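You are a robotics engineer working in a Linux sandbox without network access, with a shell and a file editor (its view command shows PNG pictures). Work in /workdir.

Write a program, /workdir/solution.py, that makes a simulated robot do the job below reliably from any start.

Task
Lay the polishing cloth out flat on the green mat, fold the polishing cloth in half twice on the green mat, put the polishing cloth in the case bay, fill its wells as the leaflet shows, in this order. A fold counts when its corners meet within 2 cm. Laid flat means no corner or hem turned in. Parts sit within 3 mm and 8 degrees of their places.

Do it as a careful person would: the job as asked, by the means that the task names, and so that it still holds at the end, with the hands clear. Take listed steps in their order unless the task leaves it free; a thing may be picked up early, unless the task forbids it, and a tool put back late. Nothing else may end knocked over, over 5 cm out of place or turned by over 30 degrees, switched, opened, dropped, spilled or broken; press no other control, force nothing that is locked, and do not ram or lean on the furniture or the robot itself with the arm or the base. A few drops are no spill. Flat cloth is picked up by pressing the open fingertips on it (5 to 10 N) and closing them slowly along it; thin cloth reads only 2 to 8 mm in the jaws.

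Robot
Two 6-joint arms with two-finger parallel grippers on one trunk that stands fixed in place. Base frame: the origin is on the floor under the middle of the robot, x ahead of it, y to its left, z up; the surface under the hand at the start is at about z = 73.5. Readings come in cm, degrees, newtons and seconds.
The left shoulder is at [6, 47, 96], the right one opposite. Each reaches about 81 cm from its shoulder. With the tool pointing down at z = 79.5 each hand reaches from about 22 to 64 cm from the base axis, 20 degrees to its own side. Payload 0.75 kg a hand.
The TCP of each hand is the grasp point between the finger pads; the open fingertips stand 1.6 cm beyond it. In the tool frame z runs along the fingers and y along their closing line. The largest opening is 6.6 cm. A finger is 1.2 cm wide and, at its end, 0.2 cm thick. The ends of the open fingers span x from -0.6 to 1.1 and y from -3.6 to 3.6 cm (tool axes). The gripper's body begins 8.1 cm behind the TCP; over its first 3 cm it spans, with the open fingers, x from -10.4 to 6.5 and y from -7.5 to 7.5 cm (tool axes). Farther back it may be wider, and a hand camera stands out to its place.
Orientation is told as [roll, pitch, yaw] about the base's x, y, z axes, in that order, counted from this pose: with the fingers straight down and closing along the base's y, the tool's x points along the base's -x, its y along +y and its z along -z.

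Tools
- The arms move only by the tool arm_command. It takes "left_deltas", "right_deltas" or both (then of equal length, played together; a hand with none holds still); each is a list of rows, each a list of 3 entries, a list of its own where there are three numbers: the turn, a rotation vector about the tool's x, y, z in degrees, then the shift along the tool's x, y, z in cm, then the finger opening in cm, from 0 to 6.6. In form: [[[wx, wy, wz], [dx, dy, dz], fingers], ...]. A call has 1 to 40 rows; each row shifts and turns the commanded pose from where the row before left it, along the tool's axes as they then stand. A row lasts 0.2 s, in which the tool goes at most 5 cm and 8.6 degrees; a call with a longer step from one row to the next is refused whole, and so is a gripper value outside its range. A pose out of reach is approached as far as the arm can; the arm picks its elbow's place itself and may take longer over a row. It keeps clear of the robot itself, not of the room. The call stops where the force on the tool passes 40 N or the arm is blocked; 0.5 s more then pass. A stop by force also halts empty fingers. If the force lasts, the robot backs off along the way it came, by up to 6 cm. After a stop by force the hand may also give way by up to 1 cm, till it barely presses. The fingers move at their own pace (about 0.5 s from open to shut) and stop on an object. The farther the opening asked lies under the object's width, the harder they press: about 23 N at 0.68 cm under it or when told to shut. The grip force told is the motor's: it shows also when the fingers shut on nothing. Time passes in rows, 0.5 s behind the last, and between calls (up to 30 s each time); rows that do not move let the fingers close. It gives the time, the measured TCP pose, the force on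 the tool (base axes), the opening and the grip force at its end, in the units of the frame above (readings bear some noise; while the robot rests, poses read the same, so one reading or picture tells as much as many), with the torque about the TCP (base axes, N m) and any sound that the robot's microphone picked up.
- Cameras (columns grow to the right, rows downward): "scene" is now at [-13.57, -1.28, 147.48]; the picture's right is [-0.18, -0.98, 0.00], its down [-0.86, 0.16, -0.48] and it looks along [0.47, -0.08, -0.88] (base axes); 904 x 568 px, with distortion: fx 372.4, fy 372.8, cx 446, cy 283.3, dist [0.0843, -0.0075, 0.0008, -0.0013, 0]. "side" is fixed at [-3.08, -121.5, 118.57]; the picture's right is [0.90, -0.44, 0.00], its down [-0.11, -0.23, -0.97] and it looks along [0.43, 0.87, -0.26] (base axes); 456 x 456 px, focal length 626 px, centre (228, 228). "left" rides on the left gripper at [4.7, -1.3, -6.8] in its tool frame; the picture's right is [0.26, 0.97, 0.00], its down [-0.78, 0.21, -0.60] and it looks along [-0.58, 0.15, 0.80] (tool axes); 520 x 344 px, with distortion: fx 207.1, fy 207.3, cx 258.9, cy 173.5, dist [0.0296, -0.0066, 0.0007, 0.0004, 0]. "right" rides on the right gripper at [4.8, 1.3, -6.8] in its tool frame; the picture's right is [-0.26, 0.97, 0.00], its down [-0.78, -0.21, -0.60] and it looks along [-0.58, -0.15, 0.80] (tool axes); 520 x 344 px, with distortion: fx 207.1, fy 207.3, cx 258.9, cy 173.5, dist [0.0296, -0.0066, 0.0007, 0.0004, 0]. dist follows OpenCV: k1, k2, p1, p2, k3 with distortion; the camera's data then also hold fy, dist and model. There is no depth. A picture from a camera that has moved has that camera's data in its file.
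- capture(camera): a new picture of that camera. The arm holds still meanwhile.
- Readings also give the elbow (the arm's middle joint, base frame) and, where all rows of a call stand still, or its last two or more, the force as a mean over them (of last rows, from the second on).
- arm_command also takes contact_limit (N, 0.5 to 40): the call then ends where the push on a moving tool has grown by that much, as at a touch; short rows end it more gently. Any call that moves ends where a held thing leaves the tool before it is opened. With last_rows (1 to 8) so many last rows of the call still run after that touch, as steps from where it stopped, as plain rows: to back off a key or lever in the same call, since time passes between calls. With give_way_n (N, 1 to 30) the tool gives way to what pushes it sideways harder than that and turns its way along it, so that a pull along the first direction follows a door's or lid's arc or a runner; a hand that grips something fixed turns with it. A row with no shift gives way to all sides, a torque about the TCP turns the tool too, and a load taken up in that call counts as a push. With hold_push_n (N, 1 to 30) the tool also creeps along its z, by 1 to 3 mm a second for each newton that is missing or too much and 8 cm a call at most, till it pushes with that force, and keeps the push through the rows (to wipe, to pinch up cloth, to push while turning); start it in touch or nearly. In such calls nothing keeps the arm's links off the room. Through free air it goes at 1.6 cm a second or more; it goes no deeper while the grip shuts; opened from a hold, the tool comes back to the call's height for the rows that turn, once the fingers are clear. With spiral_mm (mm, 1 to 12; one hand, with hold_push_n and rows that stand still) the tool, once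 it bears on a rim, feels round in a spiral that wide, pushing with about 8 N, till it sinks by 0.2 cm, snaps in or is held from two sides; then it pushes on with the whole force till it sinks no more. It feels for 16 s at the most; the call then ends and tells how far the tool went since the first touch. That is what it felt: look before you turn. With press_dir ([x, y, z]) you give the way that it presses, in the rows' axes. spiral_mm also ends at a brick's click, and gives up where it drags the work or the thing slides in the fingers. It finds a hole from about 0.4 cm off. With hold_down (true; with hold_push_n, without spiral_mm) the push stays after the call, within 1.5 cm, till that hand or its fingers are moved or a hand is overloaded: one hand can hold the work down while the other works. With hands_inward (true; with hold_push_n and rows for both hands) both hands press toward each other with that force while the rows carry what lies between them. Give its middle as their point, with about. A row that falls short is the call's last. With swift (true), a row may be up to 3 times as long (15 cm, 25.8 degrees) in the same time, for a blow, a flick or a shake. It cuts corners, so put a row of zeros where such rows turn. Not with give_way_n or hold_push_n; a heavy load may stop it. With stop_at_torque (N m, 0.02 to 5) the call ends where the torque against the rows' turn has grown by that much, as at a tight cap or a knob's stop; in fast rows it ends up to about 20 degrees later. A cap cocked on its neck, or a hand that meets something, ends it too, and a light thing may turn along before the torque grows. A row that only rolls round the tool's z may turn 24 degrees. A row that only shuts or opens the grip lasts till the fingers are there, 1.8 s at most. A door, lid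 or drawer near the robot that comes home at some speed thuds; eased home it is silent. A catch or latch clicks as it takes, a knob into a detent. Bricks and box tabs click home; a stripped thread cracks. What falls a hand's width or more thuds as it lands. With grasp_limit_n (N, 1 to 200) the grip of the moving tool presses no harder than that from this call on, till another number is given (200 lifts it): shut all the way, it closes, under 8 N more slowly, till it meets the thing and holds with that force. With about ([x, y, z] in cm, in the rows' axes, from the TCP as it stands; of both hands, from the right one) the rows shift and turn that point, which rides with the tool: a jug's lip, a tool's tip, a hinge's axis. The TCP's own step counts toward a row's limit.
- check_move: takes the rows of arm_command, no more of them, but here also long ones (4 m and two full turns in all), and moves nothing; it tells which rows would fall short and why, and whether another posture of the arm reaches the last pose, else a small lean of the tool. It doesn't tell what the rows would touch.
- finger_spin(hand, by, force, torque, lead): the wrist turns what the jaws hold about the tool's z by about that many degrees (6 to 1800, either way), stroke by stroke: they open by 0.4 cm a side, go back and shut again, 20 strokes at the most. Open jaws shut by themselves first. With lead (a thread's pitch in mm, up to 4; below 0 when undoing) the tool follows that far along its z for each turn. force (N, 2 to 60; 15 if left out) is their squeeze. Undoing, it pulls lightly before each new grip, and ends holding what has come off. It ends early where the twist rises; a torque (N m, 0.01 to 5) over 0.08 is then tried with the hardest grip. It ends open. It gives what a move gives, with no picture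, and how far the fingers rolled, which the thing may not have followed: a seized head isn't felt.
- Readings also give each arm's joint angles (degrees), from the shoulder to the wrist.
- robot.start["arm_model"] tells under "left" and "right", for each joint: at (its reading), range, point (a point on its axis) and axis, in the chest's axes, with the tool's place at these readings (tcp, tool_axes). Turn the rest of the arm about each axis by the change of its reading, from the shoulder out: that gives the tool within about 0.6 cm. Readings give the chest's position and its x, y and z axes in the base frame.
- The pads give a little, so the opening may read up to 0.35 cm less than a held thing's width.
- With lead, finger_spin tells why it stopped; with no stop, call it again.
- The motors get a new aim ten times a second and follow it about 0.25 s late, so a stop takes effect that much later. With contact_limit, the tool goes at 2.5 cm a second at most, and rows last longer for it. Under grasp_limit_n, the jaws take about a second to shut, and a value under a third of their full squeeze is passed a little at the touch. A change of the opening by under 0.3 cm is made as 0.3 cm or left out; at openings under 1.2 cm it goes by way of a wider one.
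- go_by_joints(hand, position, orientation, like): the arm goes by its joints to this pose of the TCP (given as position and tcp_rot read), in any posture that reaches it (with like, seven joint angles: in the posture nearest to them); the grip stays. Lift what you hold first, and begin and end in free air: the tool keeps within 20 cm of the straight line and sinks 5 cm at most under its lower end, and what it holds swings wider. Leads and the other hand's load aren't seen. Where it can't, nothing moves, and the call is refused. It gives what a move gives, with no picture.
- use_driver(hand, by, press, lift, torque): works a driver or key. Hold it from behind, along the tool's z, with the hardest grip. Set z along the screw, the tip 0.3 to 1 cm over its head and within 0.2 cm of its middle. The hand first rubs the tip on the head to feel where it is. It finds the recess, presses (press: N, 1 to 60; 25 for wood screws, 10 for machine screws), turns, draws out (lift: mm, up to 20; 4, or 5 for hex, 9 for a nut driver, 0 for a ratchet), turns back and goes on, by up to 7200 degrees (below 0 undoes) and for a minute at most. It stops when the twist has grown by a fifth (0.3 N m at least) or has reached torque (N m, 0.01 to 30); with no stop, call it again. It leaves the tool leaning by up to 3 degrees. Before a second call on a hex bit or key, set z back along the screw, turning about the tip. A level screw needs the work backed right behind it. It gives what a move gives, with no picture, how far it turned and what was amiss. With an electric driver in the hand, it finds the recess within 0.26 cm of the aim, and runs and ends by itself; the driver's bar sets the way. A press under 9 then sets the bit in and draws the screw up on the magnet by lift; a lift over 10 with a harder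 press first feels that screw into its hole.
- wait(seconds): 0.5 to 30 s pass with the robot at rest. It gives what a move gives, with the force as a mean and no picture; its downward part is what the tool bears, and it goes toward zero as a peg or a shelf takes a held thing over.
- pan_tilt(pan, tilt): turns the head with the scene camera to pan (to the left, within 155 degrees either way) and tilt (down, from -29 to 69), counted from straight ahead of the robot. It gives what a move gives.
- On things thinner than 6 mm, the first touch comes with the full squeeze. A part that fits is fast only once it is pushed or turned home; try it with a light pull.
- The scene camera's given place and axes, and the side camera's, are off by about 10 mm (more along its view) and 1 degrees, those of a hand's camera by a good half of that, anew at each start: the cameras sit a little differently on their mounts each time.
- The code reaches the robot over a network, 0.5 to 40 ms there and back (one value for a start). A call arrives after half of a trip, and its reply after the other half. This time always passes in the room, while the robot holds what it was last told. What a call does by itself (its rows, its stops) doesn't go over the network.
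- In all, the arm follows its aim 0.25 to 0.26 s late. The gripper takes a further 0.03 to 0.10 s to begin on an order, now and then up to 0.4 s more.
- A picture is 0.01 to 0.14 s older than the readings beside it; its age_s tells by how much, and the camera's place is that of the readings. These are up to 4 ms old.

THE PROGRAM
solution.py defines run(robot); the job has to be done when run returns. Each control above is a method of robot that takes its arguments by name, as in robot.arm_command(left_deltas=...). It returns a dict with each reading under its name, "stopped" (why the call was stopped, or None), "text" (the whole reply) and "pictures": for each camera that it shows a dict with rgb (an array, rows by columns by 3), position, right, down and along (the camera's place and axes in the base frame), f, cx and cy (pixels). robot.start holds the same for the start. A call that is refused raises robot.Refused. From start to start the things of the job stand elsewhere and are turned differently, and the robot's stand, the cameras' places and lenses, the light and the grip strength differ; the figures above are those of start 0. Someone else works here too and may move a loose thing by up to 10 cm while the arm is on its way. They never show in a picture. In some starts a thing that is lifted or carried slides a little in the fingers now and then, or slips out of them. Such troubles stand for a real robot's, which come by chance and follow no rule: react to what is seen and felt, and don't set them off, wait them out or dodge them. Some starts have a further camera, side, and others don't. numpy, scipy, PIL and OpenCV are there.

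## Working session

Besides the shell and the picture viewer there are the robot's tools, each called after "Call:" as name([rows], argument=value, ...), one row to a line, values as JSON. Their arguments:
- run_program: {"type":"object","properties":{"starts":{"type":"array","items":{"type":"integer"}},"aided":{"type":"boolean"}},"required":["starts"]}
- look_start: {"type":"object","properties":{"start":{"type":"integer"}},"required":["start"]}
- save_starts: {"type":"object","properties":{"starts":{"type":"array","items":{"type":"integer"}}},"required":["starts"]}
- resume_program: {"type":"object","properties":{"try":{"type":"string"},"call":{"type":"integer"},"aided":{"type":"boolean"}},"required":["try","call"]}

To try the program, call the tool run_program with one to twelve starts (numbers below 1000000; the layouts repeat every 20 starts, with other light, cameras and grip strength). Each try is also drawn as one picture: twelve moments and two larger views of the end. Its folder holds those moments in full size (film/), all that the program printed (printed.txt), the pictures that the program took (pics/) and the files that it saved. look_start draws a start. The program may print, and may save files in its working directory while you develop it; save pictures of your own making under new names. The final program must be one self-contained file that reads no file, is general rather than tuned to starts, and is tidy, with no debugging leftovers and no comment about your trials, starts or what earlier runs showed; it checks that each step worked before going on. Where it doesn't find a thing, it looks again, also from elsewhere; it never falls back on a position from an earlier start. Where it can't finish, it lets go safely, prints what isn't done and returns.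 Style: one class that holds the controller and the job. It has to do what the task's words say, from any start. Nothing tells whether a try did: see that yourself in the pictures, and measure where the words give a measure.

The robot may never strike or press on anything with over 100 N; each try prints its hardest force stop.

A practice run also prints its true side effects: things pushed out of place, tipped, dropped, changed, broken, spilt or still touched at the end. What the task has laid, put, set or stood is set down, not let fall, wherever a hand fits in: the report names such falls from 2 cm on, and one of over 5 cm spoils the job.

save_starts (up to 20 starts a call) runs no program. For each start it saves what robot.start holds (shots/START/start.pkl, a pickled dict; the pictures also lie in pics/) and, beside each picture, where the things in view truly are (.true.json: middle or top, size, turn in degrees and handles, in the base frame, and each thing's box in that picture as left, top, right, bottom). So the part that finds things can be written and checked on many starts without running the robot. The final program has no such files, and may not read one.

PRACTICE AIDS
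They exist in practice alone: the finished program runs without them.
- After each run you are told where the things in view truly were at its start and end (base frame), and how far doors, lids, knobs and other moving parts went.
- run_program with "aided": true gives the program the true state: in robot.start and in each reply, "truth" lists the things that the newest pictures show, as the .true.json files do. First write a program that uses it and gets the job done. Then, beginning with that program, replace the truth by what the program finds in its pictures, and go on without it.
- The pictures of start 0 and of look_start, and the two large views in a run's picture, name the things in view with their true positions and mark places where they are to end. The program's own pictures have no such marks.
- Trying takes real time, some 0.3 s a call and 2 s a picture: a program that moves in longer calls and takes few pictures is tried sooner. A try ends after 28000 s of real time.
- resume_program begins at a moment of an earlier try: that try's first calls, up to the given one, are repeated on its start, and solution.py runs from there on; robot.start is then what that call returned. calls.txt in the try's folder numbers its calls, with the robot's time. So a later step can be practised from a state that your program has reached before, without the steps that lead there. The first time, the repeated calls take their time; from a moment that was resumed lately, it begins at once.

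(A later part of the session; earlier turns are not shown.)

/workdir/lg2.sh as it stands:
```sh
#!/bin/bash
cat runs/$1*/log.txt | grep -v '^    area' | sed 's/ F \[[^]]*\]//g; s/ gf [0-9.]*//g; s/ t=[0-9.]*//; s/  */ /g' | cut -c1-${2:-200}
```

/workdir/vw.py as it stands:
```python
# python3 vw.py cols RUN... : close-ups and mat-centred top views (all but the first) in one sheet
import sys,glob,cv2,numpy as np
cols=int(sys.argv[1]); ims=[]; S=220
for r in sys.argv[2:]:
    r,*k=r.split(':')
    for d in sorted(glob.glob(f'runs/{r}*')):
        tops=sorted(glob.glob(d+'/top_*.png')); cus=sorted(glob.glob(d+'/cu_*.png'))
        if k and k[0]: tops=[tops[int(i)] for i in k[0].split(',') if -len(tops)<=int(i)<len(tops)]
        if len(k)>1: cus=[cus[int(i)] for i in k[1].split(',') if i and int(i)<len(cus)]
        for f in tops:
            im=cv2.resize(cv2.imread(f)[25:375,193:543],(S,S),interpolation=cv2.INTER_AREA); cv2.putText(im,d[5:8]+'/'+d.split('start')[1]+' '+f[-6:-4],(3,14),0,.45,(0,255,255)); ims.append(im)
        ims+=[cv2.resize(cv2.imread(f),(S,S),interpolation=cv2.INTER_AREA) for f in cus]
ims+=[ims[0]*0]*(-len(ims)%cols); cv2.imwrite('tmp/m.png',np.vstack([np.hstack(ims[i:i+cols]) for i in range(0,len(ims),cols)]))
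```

Call:
resume_program(try="081_start391", call=100, aided=true)

```text
start 391: the program ran to its end; ended at 212 s after 60 calls; force stops 0; side effects: none; picture: runs/087_start391/film.png
truly, at the start (base frame, cm): polishing cloth middle [51.0, 36.2, 75.2], its own corners [[56.3, 41.8, 74.3], [47.6, 38.7, 73.6], [40.8, 27.7, 73.9], [62.0, 33.2, 73.6]], 28% lying open; green mat top [51.0, 11.0, 73.7], turned -90.0 degrees; case bay top [56.5, -20.0, 73.9], turned -90.0 degrees; lens spray middle [39.1, -21.0, 77.9], turned -94.0 degrees; dust blower middle [41.4, -31.5, 77.9], turned 17.0 degrees; swab tube middle [43.1, -42.2, 77.3], turned -54.0 degrees; dusting brush middle [41.6, -13.8, 77.1], turned -69.0 degrees; grease pot middle [49.8, -44.0, 75.3], turned 5.0 degrees; colour filter middle [32.0, -37.3, 75.1], turned -30.0 degrees; colour filter middle [35.0, -28.5, 75.1], turned -117.0 degrees
truly, at the end (base frame, cm): polishing cloth middle [41.4, 14.9, 74.5], its own corners [[37.3, 23.5, 74.3], [33.6, 14.4, 73.8], [45.8, 24.5, 74.8], [46.1, 25.1, 75.4]], 34% lying open; green mat top [51.0, 11.0, 73.7], turned -90.0 degrees; case bay top [56.5, -20.0, 73.9], turned -90.0 degrees; lens spray middle [39.1, -21.0, 77.9], turned -94.0 degrees; dust blower middle [41.4, -31.5, 77.9], turned 17.0 degrees; swab tube middle [43.1, -42.2, 77.3], turned -54.0 degrees; dusting brush middle [41.6, -13.8, 77.1], turned -69.0 degrees; grease pot middle [49.8, -44.0, 75.3], turned 5.0 degrees; colour filter middle [32.0, -37.3, 75.1], turned -30.0 degrees; colour filter middle [35.0, -28.5, 75.1], turned -117.0 degrees; narrow copper plate middle [37.0, -44.5, 74.9], turned -90.0 degrees; wide copper plate middle [37.0, -49.5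, 74.9], turned -90.0 degrees; wide copper plate middle [37.0, -56.3, 74.9], turned -90.0 degrees; plate rest middle [37.0, -53.5, 74.1], turned 0.0 degrees; narrow copper plate middle [37.0, -61.7, 74.9], turned -90.0 degrees; lower cell frame middle [47.0, -55.0, 74.1], turned -90.0 degrees
```

Call:
resume_program(try="081_start240", call=88, aided=true)

```text
start 240: the program ran to its end; ended at 193 s after 54 calls; force stops 0; side effects: none; picture: runs/088_start240/film.png
truly, at the start (base frame, cm): polishing cloth middle [51.6, 38.3, 74.9], its own corners [[55.9, 45.3, 72.0], [48.5, 39.7, 73.6], [42.5, 30.1, 73.6], [62.6, 35.6, 73.6]], 27% lying open; green mat top [51.0, 6.0, 73.7], turned -90.0 degrees; case bay top [56.5, -25.0, 73.9], turned -90.0 degrees; lens spray middle [32.7, -27.9, 77.9], turned 76.0 degrees; dust blower middle [41.3, -27.2, 77.9], turned -83.0 degrees; swab tube middle [33.1, -17.2, 77.3], turned -169.0 degrees; dusting brush middle [42.0, -33.4, 77.1], turned -109.0 degrees; grease pot middle [41.3, -20.6, 75.3], turned 159.0 degrees; colour filter middle [36.6, -38.0, 75.1], turned -121.0 degrees; colour filter middle [49.2, -49.6, 75.1], turned 172.0 degrees; optics care case middle [56.5, -30.0, 74.7], turned -90.0 degrees; narrow copper plate middle [37.0, -49.5, 74.9], turned -90.0 degrees; wide copper plate middle [37.0, -54.5, 74.9], turned -90.0 degrees; lower cell frame middle [47.0, -60.0, 74.1], turned -90.0 degrees; plate rest middle [37.0, -58.5, 74.1], turned 0.0 degrees; wide copper plate middle [37.0, -61.3, 74.9], turned -90.0 degrees
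truly, at the end (base frame, cm): polishing cloth middle [40.9, 6.9, 74.0], its own corners [[46.8, 21.7, 73.8], [47.5, -6.9, 73.8], [47.6, -7.0, 74.3], [47.2, 20.6, 74.4]], 48% lying open; green mat top [51.0, 6.0, 73.7], turned -90.0 degrees; case bay top [56.5, -25.0, 73.9], turned -90.0 degrees; lens spray middle [32.7, -27.9, 77.9], turned 76.0 degrees; dust blower middle [41.3, -27.2, 77.9], turned -83.0 degrees; swab tube middle [33.1, -17.2, 77.3], turned -169.0 degrees; dusting brush middle [42.0, -33.4, 77.1], turned -109.0 degrees; grease pot middle [41.3, -20.6, 75.3], turned 159.0 degrees; colour filter middle [36.6, -38.0, 75.1], turned -121.0 degrees; colour filter middle [49.2, -49.6, 75.1], turned 172.0 degrees; narrow copper plate middle [37.0, -49.5, 74.9], turned -90.0 degrees; wide copper plate middle [37.0, -54.5, 74.9], turned -90.0 degrees; plate rest middle [37.0, -58.5, 74.1], turned 0.0 degrees; wide copper plate middle [37.0, -61.3, 74.9], turned -90.0 degrees; narrow copper plate middle [37.0, -66.7, 74.9], turned -90.0 degrees; lower cell frame middle [47.0, -60.0, 74.1], turned -90.0 degrees
```

```bash
cd /workdir && ./lg2.sh 087 | grep -v SNAP; ./lg2.sh 088 | grep -v SNAP; python3 vw.py 4 087:1,2 088:1,2
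```

```text
[104] edge 29.54
[105] edge 29.47
[115] down off [array([-0.09, 0.1 , 0.12]), array([ 0.12, 0.23, -0.04])]
[118] pinch | l at [-3.2 13.1 1.7] lag [0.6 0.2 1. ] yaw -97 lean 2 op 0.23 | r at [ -1.8 -13.8 0.9] lag [0.6 0.1 1.9] yaw 83 lean 13 op 0.29
[118] strip at [-16.6 -3. 0. ] cost 18
[125] laid | l at [-16.4 10.5 1.4] lag [-0.2 0.1 -0.4] yaw -90 lean 1 op 0.21 | r at [-16.5 -16.5 1.3] lag [-0.1 -0.1 -0.3] yaw 90 lean 0 op 0.23
R fold1 top-lower left [ 0. -0.1 0.7] right [-0.1 -0.4 0.1] hem [-3.4 -3. 0.3] sides [15.4 30. ] #5
[131] edge 29.84
[132] edge 29.76
[132] scene [-2.54 -2.97 0.1 ] [-17.85 -3.32 0.1 ] seen [array([-3.1 , -3.04, 0.1 ]), array([-17.6 , -3.31, 0.1 ])]
[135] hem [-3.05 -3.03 0.1 ] fold [-17.68 -3.31 0.1 ] width 14.63
[144] down off [array([ 0.36, -0.13, 0.17]), array([0.17, 0.09, 0.17])]
[148] pinch | l at [-2.9 -2.7 1.7] lag [-0.1 -0.3 1. ] yaw 1 lean 1 op 0.27 | r at [-16. -3.6 1.6] lag [-0.2 0.3 1.3] yaw 1 lean 26 op 0.27
[148] apart 3.0 | l at [-2.9 -2.7 1.7] lag [-0.1 -0.3 1. ] yaw 1 lean 1 op 0.27 | r at [-16. -3.6 1.6] lag [-0.2 0.3 1.3] yaw 1 lean 26 op 0.27
[148] square at [-1.5 -0.01 0. ] 45 cost 5
R hung [[3.6, 6.4, -14.3], [-1.2, -5.3, -14.3], [6.2, -0.7, -13.0], [6.0, 2.0, -13.2]]
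[153] laid | l at [3.2 4.6 1.7] lag [-0. 0. -0.4] yaw 45 lean 1 op 0.27 | r at [-7.3 -3.4 1.6] lag [ 1.1 -1.3 -0.3] yaw 45 lean 27 op 0.21
R laid [[-11.7, 12.1, -0.9], [-15.4, 2.8, -1.6], [-3.2, 12.9, -0.6], [-2.9, 13.6, 0.0]]
R True
R square along [ -1.3 -10.3 5.5 6.1] out [ 3.6 -0.3 -1.8 -1.5] z [0.6 0.1 1.1 1.7] SPREAD 16.53 #6
[92] edge 29.79
[93] edge 29.62
[103] down off [array([ 0.09, -0.14, 0.05]), array([ 0.01, -0.22, 0.03])]
[106] pinch | l at [-3.7 14.3 1.5] lag [0.7 0.1 1.2] yaw -96 lean 2 op 0.24 | r at [ -1.7 -12.9 0.9] lag [0.6 0.3 1.9] yaw 85 lean 4 op 0.21
[106] strip at [-15.8 1. 0. ] cost 16
[113] laid | l at [-15.8 14.8 1.2] lag [-0. -0. -0.2] yaw -90 lean 1 op 0.24 | r at [-15.5 -13.1 1.2] lag [-0.3 0.3 -0.2] yaw 90 lean 1 op 0.21
R fold1 top-lower left [ 0.2 -0.1 0.6] right [ 0. -0.7 0.6] hem [-2.6 1.3 0.4] sides [15.2 30.1] #5
[119] edge 30.03
[120] edge 30.39
[120] scene [-2.16 1.25 0.1 ] [-17.06 0.97 0.1 ] seen [array([-2.38, 1.3 , 0.1 ]), array([-17.01, 1.1 , 0.1 ])]
[123] hem [-2.28 1.3 0.1 ] fold [-17.03 1.1 0.1 ] width 14.75
[132] down off [array([ 0.38, -0.25, 0.13]), array([0.2 , 0.02, 0.21])]
[136] pinch | l at [-2.3 1.6 1.4] lag [ 0. -0.3 1.3] yaw 1 lean 1 op 0.0 | r at [-15.6 0.8 1.5] lag [0.1 0.4 1.4] yaw 2 lean 26 op 0.24
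R False
R square along [-0.2 -0. 0.1 0.2] out [ 14.6 -14. -14.1 13.5] z [0.1 0.1 0.6 0.7] SPREAD 28.72 #6
```

View /workdir/tmp/m.png

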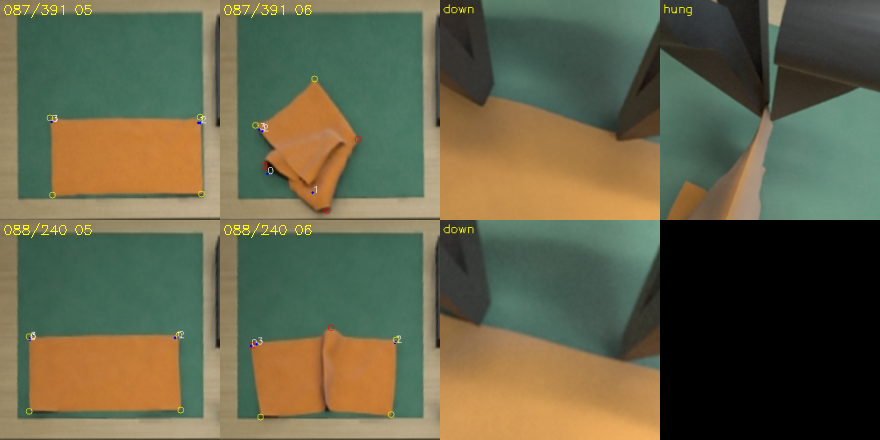

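```bash
cd /workdir; ls; wc -l src/*; cat src/00_head.py src/10_arms.py
```

```text
__pycache__
base.py
cm.py
cu.py
dev.py
dv.py
exp.py
fing.py
hm.py
ident.py
kin.py
lg.py
lg2.sh
mock.py
mont.py
pdata.py
pics
plan1.py
runs
shots
solution.py
sq.py
src
src_079
src_086
start0
tm.py
tmp
tw.py
v.sh
vis.py
vv.sh
vw.py
  159 src/00_head.py
  239 src/10_arms.py
  234 src/20_cams.py
  115 src/30_cloth_sight.py
  157 src/40_cloth_hand.py
  160 src/45_flat.py
  248 src/50_fold.py
  241 src/60_parts_sight.py
  159 src/70_parts.py
   58 src/90_job.py
 1770 total
"""Lay out and fold a polishing cloth, put it in its case and fill the case's wells.

Lengths are in cm and angles in degrees, in the robot's base frame. A pose is
(point, axes) of the middle between the fingertips, where it truly is.
"""
import re

import cv2
import numpy as np
from scipy.optimize import least_squares
from scipy.spatial.transform import Rotation

HANDS = ("left", "right")
SIDE = {"left": 1, "right": -1}
UP = np.array([0.0, 0.0, 1.0])
TOOL_DOWN = np.diag([-1.0, 1.0, -1.0])
TIP = np.array([0.4, 0.0, 1.6])     # the fingertips, from the TCP in tool axes
UPPER_ARM, FOREARM, HAND = 30.6, 30.0, 20.0
OPEN = 6.6
BODY = np.array([                   # boxes round the gripper, in tool axes from the fingertips
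    [[-3.4, -7.5, -10.1], [2.6, 7.5, -6.6]],
    [[-10.8, -2.5, -14.6], [2.6, 2.5, -9.7]],
    [[2.6, -3.5, -11.0], [6.3, 3.5, -7.9]],
    [[-4.5, -4.5, -23.0], [4.5, 4.5, -10.0]]])

TABLE_Z = 73.5
MAT_Z = 73.7
TRAVEL_Z = 88.0                     # fingertips at this height clear all that stands on the table
MAT = 37.0                          # side of the green mat
CLOTH = 30.0                        # side of the cloth
CASE_Z = 75.7                       # top of the case's block of wells
FLOOR_Z = 73.9                      # floor of the wells and the bay
WELL_DEPTH = 1.68                   # below the chamfer
BAY = np.array([0.0, 5.0, 0.0])     # the bay's middle, in the case's axes

# The parts in the leaflet's order. well: x, y and radius in the case's axes; grip: the fingertips' height
# over the foot; bands: (bottom, top, radius, colour) from the foot up; rings: (height, radius, half the arc)
# of the edges that the camera of the holding hand sees.
PARTS = {
    "dust blower": {
        "well": (7.2, -12.1, 1.27), "grip": 3.5,
        "bands": ((0, 3.4, 1.2, "red"), (3.4, 5.7, 1.8, "red"), (5.7, 8.8, 0.3, None)),
        "rings": ((0, 1.18, 40), (6.8, 0.33, 110), (8.8, 0.17, 180))},
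    "lens spray": {
        "well": (7.2, -7.1, 1.47), "grip": 3.6,
        "bands": ((0, 2.8, 1.4, None), (2.8, 6.4, 1.4, "cool"), (6.4, 8.8, 0.9, "blue")),
        "rings": ((0, 1.4, 70), (2.37, 1.41, 70), (5.0, 1.41, 60), (6.26, 0.94, 80), (8.8, 0.8, 180))},
    "dusting brush": {
        "well": (1.82, -12.1, 1.02), "grip": 2.8,
        "bands": ((0, 4.0, 0.95, "dark"), (4.0, 5.3, 0.8, None), (5.3, 7.2, 0.95, "brown")),
        "rings": ((0, 0.95, 70), (4.1, 0.8, 70), (5.3, 0.74, 70), (7.2, 0.68, 180))},
    "swab tube": {
        "well": (1.82, -7.1, 1.17), "grip": 4.2,
        "bands": ((0, 2.2, 1.1, None), (2.2, 4.9, 1.1, "dark"), (4.9, 6.5, 1.1, None), (6.5, 7.6, 1.15, "yellow")),
        "rings": ((0, 1.1, 70), (2.53, 1.11, 70), (5.1, 1.11, 60), (6.35, 1.16, 60), (7.55, 1.17, 180))},
    "grease pot": {
        "well": (-2.58, -9.6, 1.88), "grip": 2.1,
        "bands": ((0, 2.6, 1.78, None), (2.6, 3.6, 1.85, "slate")),
        "rings": ((0, 1.8, 60), (2.6, 1.86, 60), (3.6, 1.85, 180))},
    "green filter": {
        "well": (-7.2, -12.1, 1.69), "grip": 1.9,
        "bands": ((0, 3.2, 1.6, "green"),), "rings": ((0, 1.6, 60), (3.2, 1.6, 180))},
    "red filter": {
        "well": (-7.2, -7.1, 1.69), "grip": 1.9,
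        "bands": ((0, 3.2, 1.6, "red"),), "rings": ((0, 1.6, 60), (3.2, 1.6, 180))}}


def vec(*values):
    return np.array(values, float)


def norm(v):
    return np.linalg.norm(v, axis=-1)


def unit(v):
    return v / np.maximum(norm(v), 1e-9)[..., None]


def turn(rotvec):
    return Rotation.from_rotvec(rotvec, degrees=True).as_matrix()


def rotvec(matrix):
    return Rotation.from_matrix(matrix).as_rotvec(degrees=True)


def heading(v):
    return np.degrees(np.arctan2(v[1], v[0]))


def toward(angle):
    return vec(np.cos(np.radians(angle)), np.sin(np.radians(angle)), 0)


def wrap(angle, period=360.0):
    return (angle + period / 2) % period - period / 2


def above(value, limit, width):
    """A soft test: 0 well under the limit, 1 well over it."""
    return np.clip((value - limit) / width + 0.5, 0, 1)


def at_height(point, z):
    return vec(point[0], point[1], z)


def grid(half_x, half_y, step):
    """Level offsets round the origin."""
    x, y = np.meshgrid(*(np.arange(-half, half + step / 2, step) for half in (half_x, half_y)))
    return np.stack([x.ravel(), y.ravel(), np.zeros(x.size)], -1)


def yaw_of(axes):
    """The yaw of a tool once it is stood upright the shortest way."""
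    upright = turn(unit(np.cross(axes[:, 2], -UP)) * lean_of(axes)) @ axes
    return heading(-upright[:, 0])


def lean_of(axes):
    return np.degrees(np.arccos(np.clip(-axes[2, 2], -1, 1)))


def tool_axes(yaw, lean=0.0):
    """Fingers down, leaning forward along yaw, closing level and across it."""
    return turn(UP * yaw) @ turn(vec(0, -lean, 0)) @ TOOL_DOWN


class Job:
    """The controller and the job."""

    def __init__(self, robot):
        self.robot = robot
        self.reading = robot.start
        self.shoulder = {h: np.add(robot.start["arm_model"][h]["point"][1], robot.start["chest position"])
                         for h in HANDS}
        self.command = {h: self.read_tcp(h) for h in HANDS}
        self.opening = {h: OPEN for h in HANDS}
        self.arm_errors = {h: [] for h in HANDS}
        self.told_mount, self.mount = {}, {}
        for h in HANDS:
            camera = self.camera_of(robot.start["pictures"][h])
            point, axes = self.command[h]
            self.told_mount[h] = (axes.T @ (camera["at"] - point) - TIP, axes.T @ camera["axes"])
            self.mount[h] = self.told_mount[h]
        self.gains = {name: np.ones(3) for name in HANDS + ("scene",)}
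        self.head_error = np.zeros(6)
        self.mat, self.mat_axes = None, np.eye(3)
        self.grip_turn = {h: 0 for h in HANDS}
        self.grip_doubt = {h: np.inf for h in HANDS}
        self.let_go_at = []
        self.fold_heading = 0
        self.held, self.lean = None, 0
        self.case, self.case_axes = None, np.eye(3)
        self.places = {}
        self.seated = []
        self.done = []

    # ------------------------------------------------------------------ arms

    def read_tcp(self, hand):
        angles = self.reading[hand + "_tcp_rot"]
        axes = Rotation.from_euler("xyz", angles, degrees=True).as_matrix() @ TOOL_DOWN
        return np.array(self.reading[hand + "_position"], float), axes

    def arm_plane(self, hand, point, axes):
        """The turn into the arm's upright plane, and a key for how near two postures are."""
        wrist = point - HAND * axes[:, 2]
        return turn(UP * heading(wrist - self.shoulder[hand])), np.r_[point, wrist]

    def arm_error(self, hand, point, axes):
        """Shift and turn from a read pose to the true one, smoothed over all sightings but the last."""
        if not self.arm_errors[hand]:
            return np.zeros(3), np.eye(3)
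        plane, key = self.arm_plane(hand, point, axes)
        keys, errors = (np.array(column) for column in zip(*self.arm_errors[hand][-40:]))

        def likeness(a):
            return 4 + np.exp(-(norm(a - keys) / 45) ** 2) + 0.05 * np.exp(-(norm(a - keys) / 20) ** 2)

        noise = np.diag([0.1] * (len(keys) - 1) + [0.001])
        error = likeness(key) @ np.linalg.solve(likeness(keys[:, None]) + noise, errors)
        return plane @ error[:3], turn(plane @ error[3:])

    def note_arm_error(self, hand, read, true):
        plane, key = self.arm_plane(hand, *read)
        error = np.r_[plane.T @ (true[0] - read[0]), plane.T @ rotvec(true[1] @ read[1].T)]
        self.arm_errors[hand].append((key, error))

    def true_pose(self, hand, point, axes):
        shift, rotation = self.arm_error(hand, point, axes)
        return point + shift, rotation @ axes

    def tcp_for(self, hand, point, axes):
        read = point, axes
        for _ in range(3):
            shift, rotation = self.arm_error(hand, *read)
            read = point - shift, rotation.T @ axes
        return read[0] - read[1] @ TIP, read[1]

    def pose(self, hand):
        """Where the fingertips are."""
        point, axes = self.read_tcp(hand)
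        return self.true_pose(hand, point + axes @ TIP, axes)

    def aim(self, hand):
        """Where the fingertips are told to be."""
        point, axes = self.command[hand]
        return self.true_pose(hand, point + axes @ TIP, axes)

    def reaches(self, hand, point, axes, margin=2.4):
        shift, rotation = self.arm_error(hand, point, axes)
        axes = rotation.T @ axes
        wrist = point - shift - axes @ TIP - HAND * axes[:, 2] - self.shoulder[hand]
        span, out = norm(wrist), norm(wrist[:2])
        if not 16 < span < UPPER_ARM + FOREARM - margin:
            return False
        rise = np.arctan2(out, wrist[2]) - np.arccos((UPPER_ARM ** 2 + span ** 2 - FOREARM ** 2)
                                                     / (2 * UPPER_ARM * span))
        elbow = UPPER_ARM * (toward(heading(wrist)) * np.sin(rise) + UP * np.cos(rise))
        forearm = unit(wrist - elbow)
        bent_down = np.cross(forearm, axes[:, 2]) @ toward(heading(wrist) + 90)
        return np.degrees(rise) < 81.3 - margin and bent_down > 0.3 and forearm @ axes[:, 2] > -0.5

    @staticmethod
    def gripper_boxes(opening):
        fingers = np.array([[[-half, opening / 2, top], [half, opening / 2 + thick, top + 1.65]]
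                            for half, thick, top in ((1.1, 0.9, -1.65), (1.6, 1.6, -3.3), (2.1, 2.3, -4.95), (2.6, 3, -6.6))])
        return np.concatenate([BODY, fingers])

    def off_gripper(self, points, pose, opening):
        """How far each of the points is from a gripper in this pose."""
        boxes, local = self.gripper_boxes(opening), (points - pose[0]) @ pose[1]
        local[:, 1] = np.abs(local[:, 1])
        return norm(np.maximum(np.maximum(boxes[:, :1] - local, local - boxes[:, 1:]), 0)).min(0)

    def clearance(self, point, axes, opening=OPEN, ignore=()):
        """How far the gripper stays from the parts and, unless it works on one of them (ignore), the case."""
        balls = [np.r_[foot + axis * z, radius] for name, (foot, axis) in self.places.items() if name not in ignore
                 for low, high, radius, _ in PARTS[name]["bands"] for z in np.linspace(low + radius / 3, high - radius / 3, 3)]
        if self.case is not None and not ignore:
            balls += [np.r_[self.in_case(x, 14, CASE_Z - 0.8), 1] for x in np.arange(-9, 9.1, 1.2)]
        if not balls:
            return np.inf
        balls = np.array(balls)
        return (self.off_gripper(balls[:, :3], (point, axes), opening) - balls[:, 3]).min()

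    def hands_apart(self, left, right):
        """How far the two grippers stay from each other in these poses."""
        shares = np.stack(np.meshgrid(*[np.linspace(0, 1, 5)] * 3), -1).reshape(-1, 1, 3)
        points = (BODY[:, 0] + shares * (BODY[:, 1] - BODY[:, 0])).reshape(-1, 3)
        return min(self.off_gripper(a[0] + points @ a[1].T, b, 4).min() for a, b in ((left, right), (right, left)))

    def bearing(self, hand, point):
        return heading(point - self.shoulder[hand])

    def leaning(self, hand, point, yaw=None, wish=0):
        """Tool axes with this yaw that lean away from the shoulder as near to the wish as the reach allows."""
        out = self.bearing(hand, point)
        for lean in np.r_[np.arange(wish, 85, 2), np.arange(wish - 2, -1, -2)]:
            axes = turn(toward(out - 90) * lean) @ tool_axes(out if yaw is None else yaw)
            if self.reaches(hand, point, axes):
                return axes
        return None

    def route(self, ways, step=4.0):
        """Rows of TCP poses through the waypoints; each is {hand: (point, axes, opening)}."""
        now = {h: self.command[h] + (self.opening[h],) for way in ways for h in way}
        rows = {h: [] for h in now}
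        for way in ways:
            goal = dict(now)
            for h, (point, axes, opening) in way.items():
                pose = now[h][:2] if point is None else self.tcp_for(h, point, axes)
                goal[h] = pose + (now[h][2] if opening is None else opening,)
            turns = {h: rotvec(now[h][1].T @ goal[h][1]) for h in now}
            count = max(max(norm(goal[h][0] - now[h][0]) / step, norm(turns[h]) / 8.3) for h in now)
            count = max(1, int(np.ceil(count)))
            for h in now:
                rows[h] += [(now[h][0] + (goal[h][0] - now[h][0]) * f, now[h][1] @ turn(turns[h] * f), goal[h][2])
                            for f in np.arange(1, count + 1) / count]
            now = goal
        return rows

    def play(self, rows, **options):
        """Send the rows; False if the robot stopped on the way."""
        for first in range(0, len(next(iter(rows.values()))), 40):
            passed, deltas = {}, {}
            for h in rows:
                passed[h] = [self.command[h] + (self.opening[h],)] + rows[h][first:first + 40]
                deltas[h + "_deltas"] = [[rotvec(a[1].T @ b[1]).tolist(), (a[1].T @ (b[0] - a[0])).tolist(),
                                          float(b[2])] for a, b in zip(passed[h], passed[h][1:])]
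            lags = {h: self.command[h][0] - self.read_tcp(h)[0] for h in rows}
            self.reading = self.robot.arm_command(**deltas, **options)
            short = [line for line in self.reading["text"].splitlines() if "short by" in line]
            stop = self.reading["stopped"] or "".join(short)
            for h in rows:
                point, axes, self.opening[h] = passed[h][-1]
                self.command[h] = (point, axes)
                if stop:
                    self.resume_after_stop(h, passed[h], stop, lags[h])
            if stop:
                return False
        return True

    def resume_after_stop(self, hand, passed, stop, lag):
        """After a stop the command lies on the rows' line, as far as the tool got."""
        found = re.search(r"row (\d+)", stop)
        row = min(int(found.group(1)), len(passed) - 1) if found else len(passed) - 1
        self.opening[hand] = passed[row][2]
        point, axes = self.read_tcp(hand)
        if "now the measured one" in stop and (hand in stop or "hand)" not in stop):
            self.command[hand] = (point, axes)
            return
        best = np.inf
        for a, b in zip(passed[:row], passed[1:row + 1]):
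            for f in np.linspace(0, 1, 11):
                pose = (a[0] + (b[0] - a[0]) * f, a[1] @ turn(rotvec(a[1].T @ b[1]) * f))
                miss = norm(pose[0] - point) + 0.05 * norm(rotvec(pose[1].T @ axes))
                if miss < best:
                    best, self.command[hand] = miss, pose
        if best > 2.5 or hand + " hand out of reach" in stop:
            self.command[hand] = (point + lag, axes)

    def move(self, hand, point, axes=None, opening=None, step=4.0, rest=0, **options):
        axes = self.aim(hand)[1] if axes is None else axes
        ways = [{hand: (point, axes, opening)}] + [{hand: (None, None, None)}] * rest
        return self.play(self.route(ways, step), **options)

    def steer(self, goals, **options):
        """One step to {hand: (point, axes)} that also makes up for how far the hand trails."""
        way = {}
        for h, (point, axes) in goals.items():
            (at, turned), (aim, aimed) = self.pose(h), self.aim(h)
            lag, twist = aim - at, rotvec(aimed @ turned.T)
            way[h] = (point + lag / max(1, norm(lag) / 2.5), turn(twist / max(1, norm(twist) / 7)) @ axes, None)
        return self.play(self.route([way], 1.5), **options)

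    def station(self, hand, point=None, axes=None):
        """A pose, by default the present aim, as (point, yaw, least lean) with the yaw as the wrist counts it."""
        if point is None:
            point, axes = self.aim(hand)
        out = self.bearing(hand, point)
        return point, out + wrap(yaw_of(axes) - out), lean_of(axes)

    def ways_along(self, stations, step=4.6):
        """Waypoints through a list of {hand: station} that lean as the reach needs; None if out of reach."""
        ways = []
        for start, end in zip(stations, stations[1:]):
            count = int(max(max(norm(end[h][0] - start[h][0]) / step, abs(end[h][1] - start[h][1]) / 24) for h in end)) + 1
            for f in np.arange(1, count + 1) / count:
                ways.append({})
                for h in end:
                    point, yaw, least = (u + (v - u) * f for u, v in zip(start[h], end[h]))
                    ways[-1][h] = (point, self.leaning(h, point, yaw, least), None)
                    if ways[-1][h][1] is None:
                        return None
        return ways

    def room_along(self, stations):
        """The least clearance on the way through these stations; far below zero if they are out of reach."""
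        ways = self.ways_along(stations[:1] + stations)
        return -99 if ways is None else min(self.clearance(*way[h][:2], 3) for way in ways for h in way)

    def carry(self, stations, step=2.5, **options):
        """Take the hands together from where they are through a list of {hand: station}."""
        ways = self.ways_along([{h: self.station(h) for h in stations[0]}] + stations, step)
        return ways is not None and self.play(self.route(ways, 4.95), **options)

    def approach(self, poses, opening):
        """Go over everything on the table to {hand: (point, axes)}."""
        start = {h: self.station(h) for h in poses}
        end = {h: self.station(h, *poses[h]) for h in poses}
        stations = [start]
        if any(norm((end[h][0] - start[h][0])[:2]) > 6 or abs(end[h][1] - start[h][1]) > 30 for h in poses):
            stations += [{h: (at_height(p, max(p[2], TRAVEL_Z)), yaw, lean) for h, (p, yaw, lean) in place.items()}
                         for place in (start, end)]
        ways = (self.ways_along(stations) or []) + [{h: poses[h] + (None,) for h in poses}]
        ways = [{h: way[h][:2] + (opening,) for h in way} for way in ways]
        return self.play(self.route(ways + [{h: (None, None, None) for h in poses}], 4.8))

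    def grip(self, openings, **options):
        """Work the fingers through {hand: openings} with the arms still."""
        count = max(len(o) for o in openings.values())
        return self.play({h: [self.command[h] + (o[min(i, len(o) - 1)],) for i in range(count)]
                          for h, o in openings.items()}, **options)

    def parking(self, hand):
        return self.shoulder[hand] + vec(18, 0, 8), tool_axes(-10 * SIDE[hand])

    def park(self, *hands):
        """Raise the hands, then draw them back beside the shoulders."""
        hands, opening = hands or HANDS, None if self.held else OPEN
        if not self.approach({h: self.parking(h) for h in hands}, opening):
            for h in 2 * hands[::-1]:
                point = self.pose(h)[0]
                self.move(h, point + UP * 2 - toward(self.bearing(h, point)) * 6 * (point[2] > TABLE_Z + 1.5))
                self.approach({h: self.parking(h)}, opening)
```

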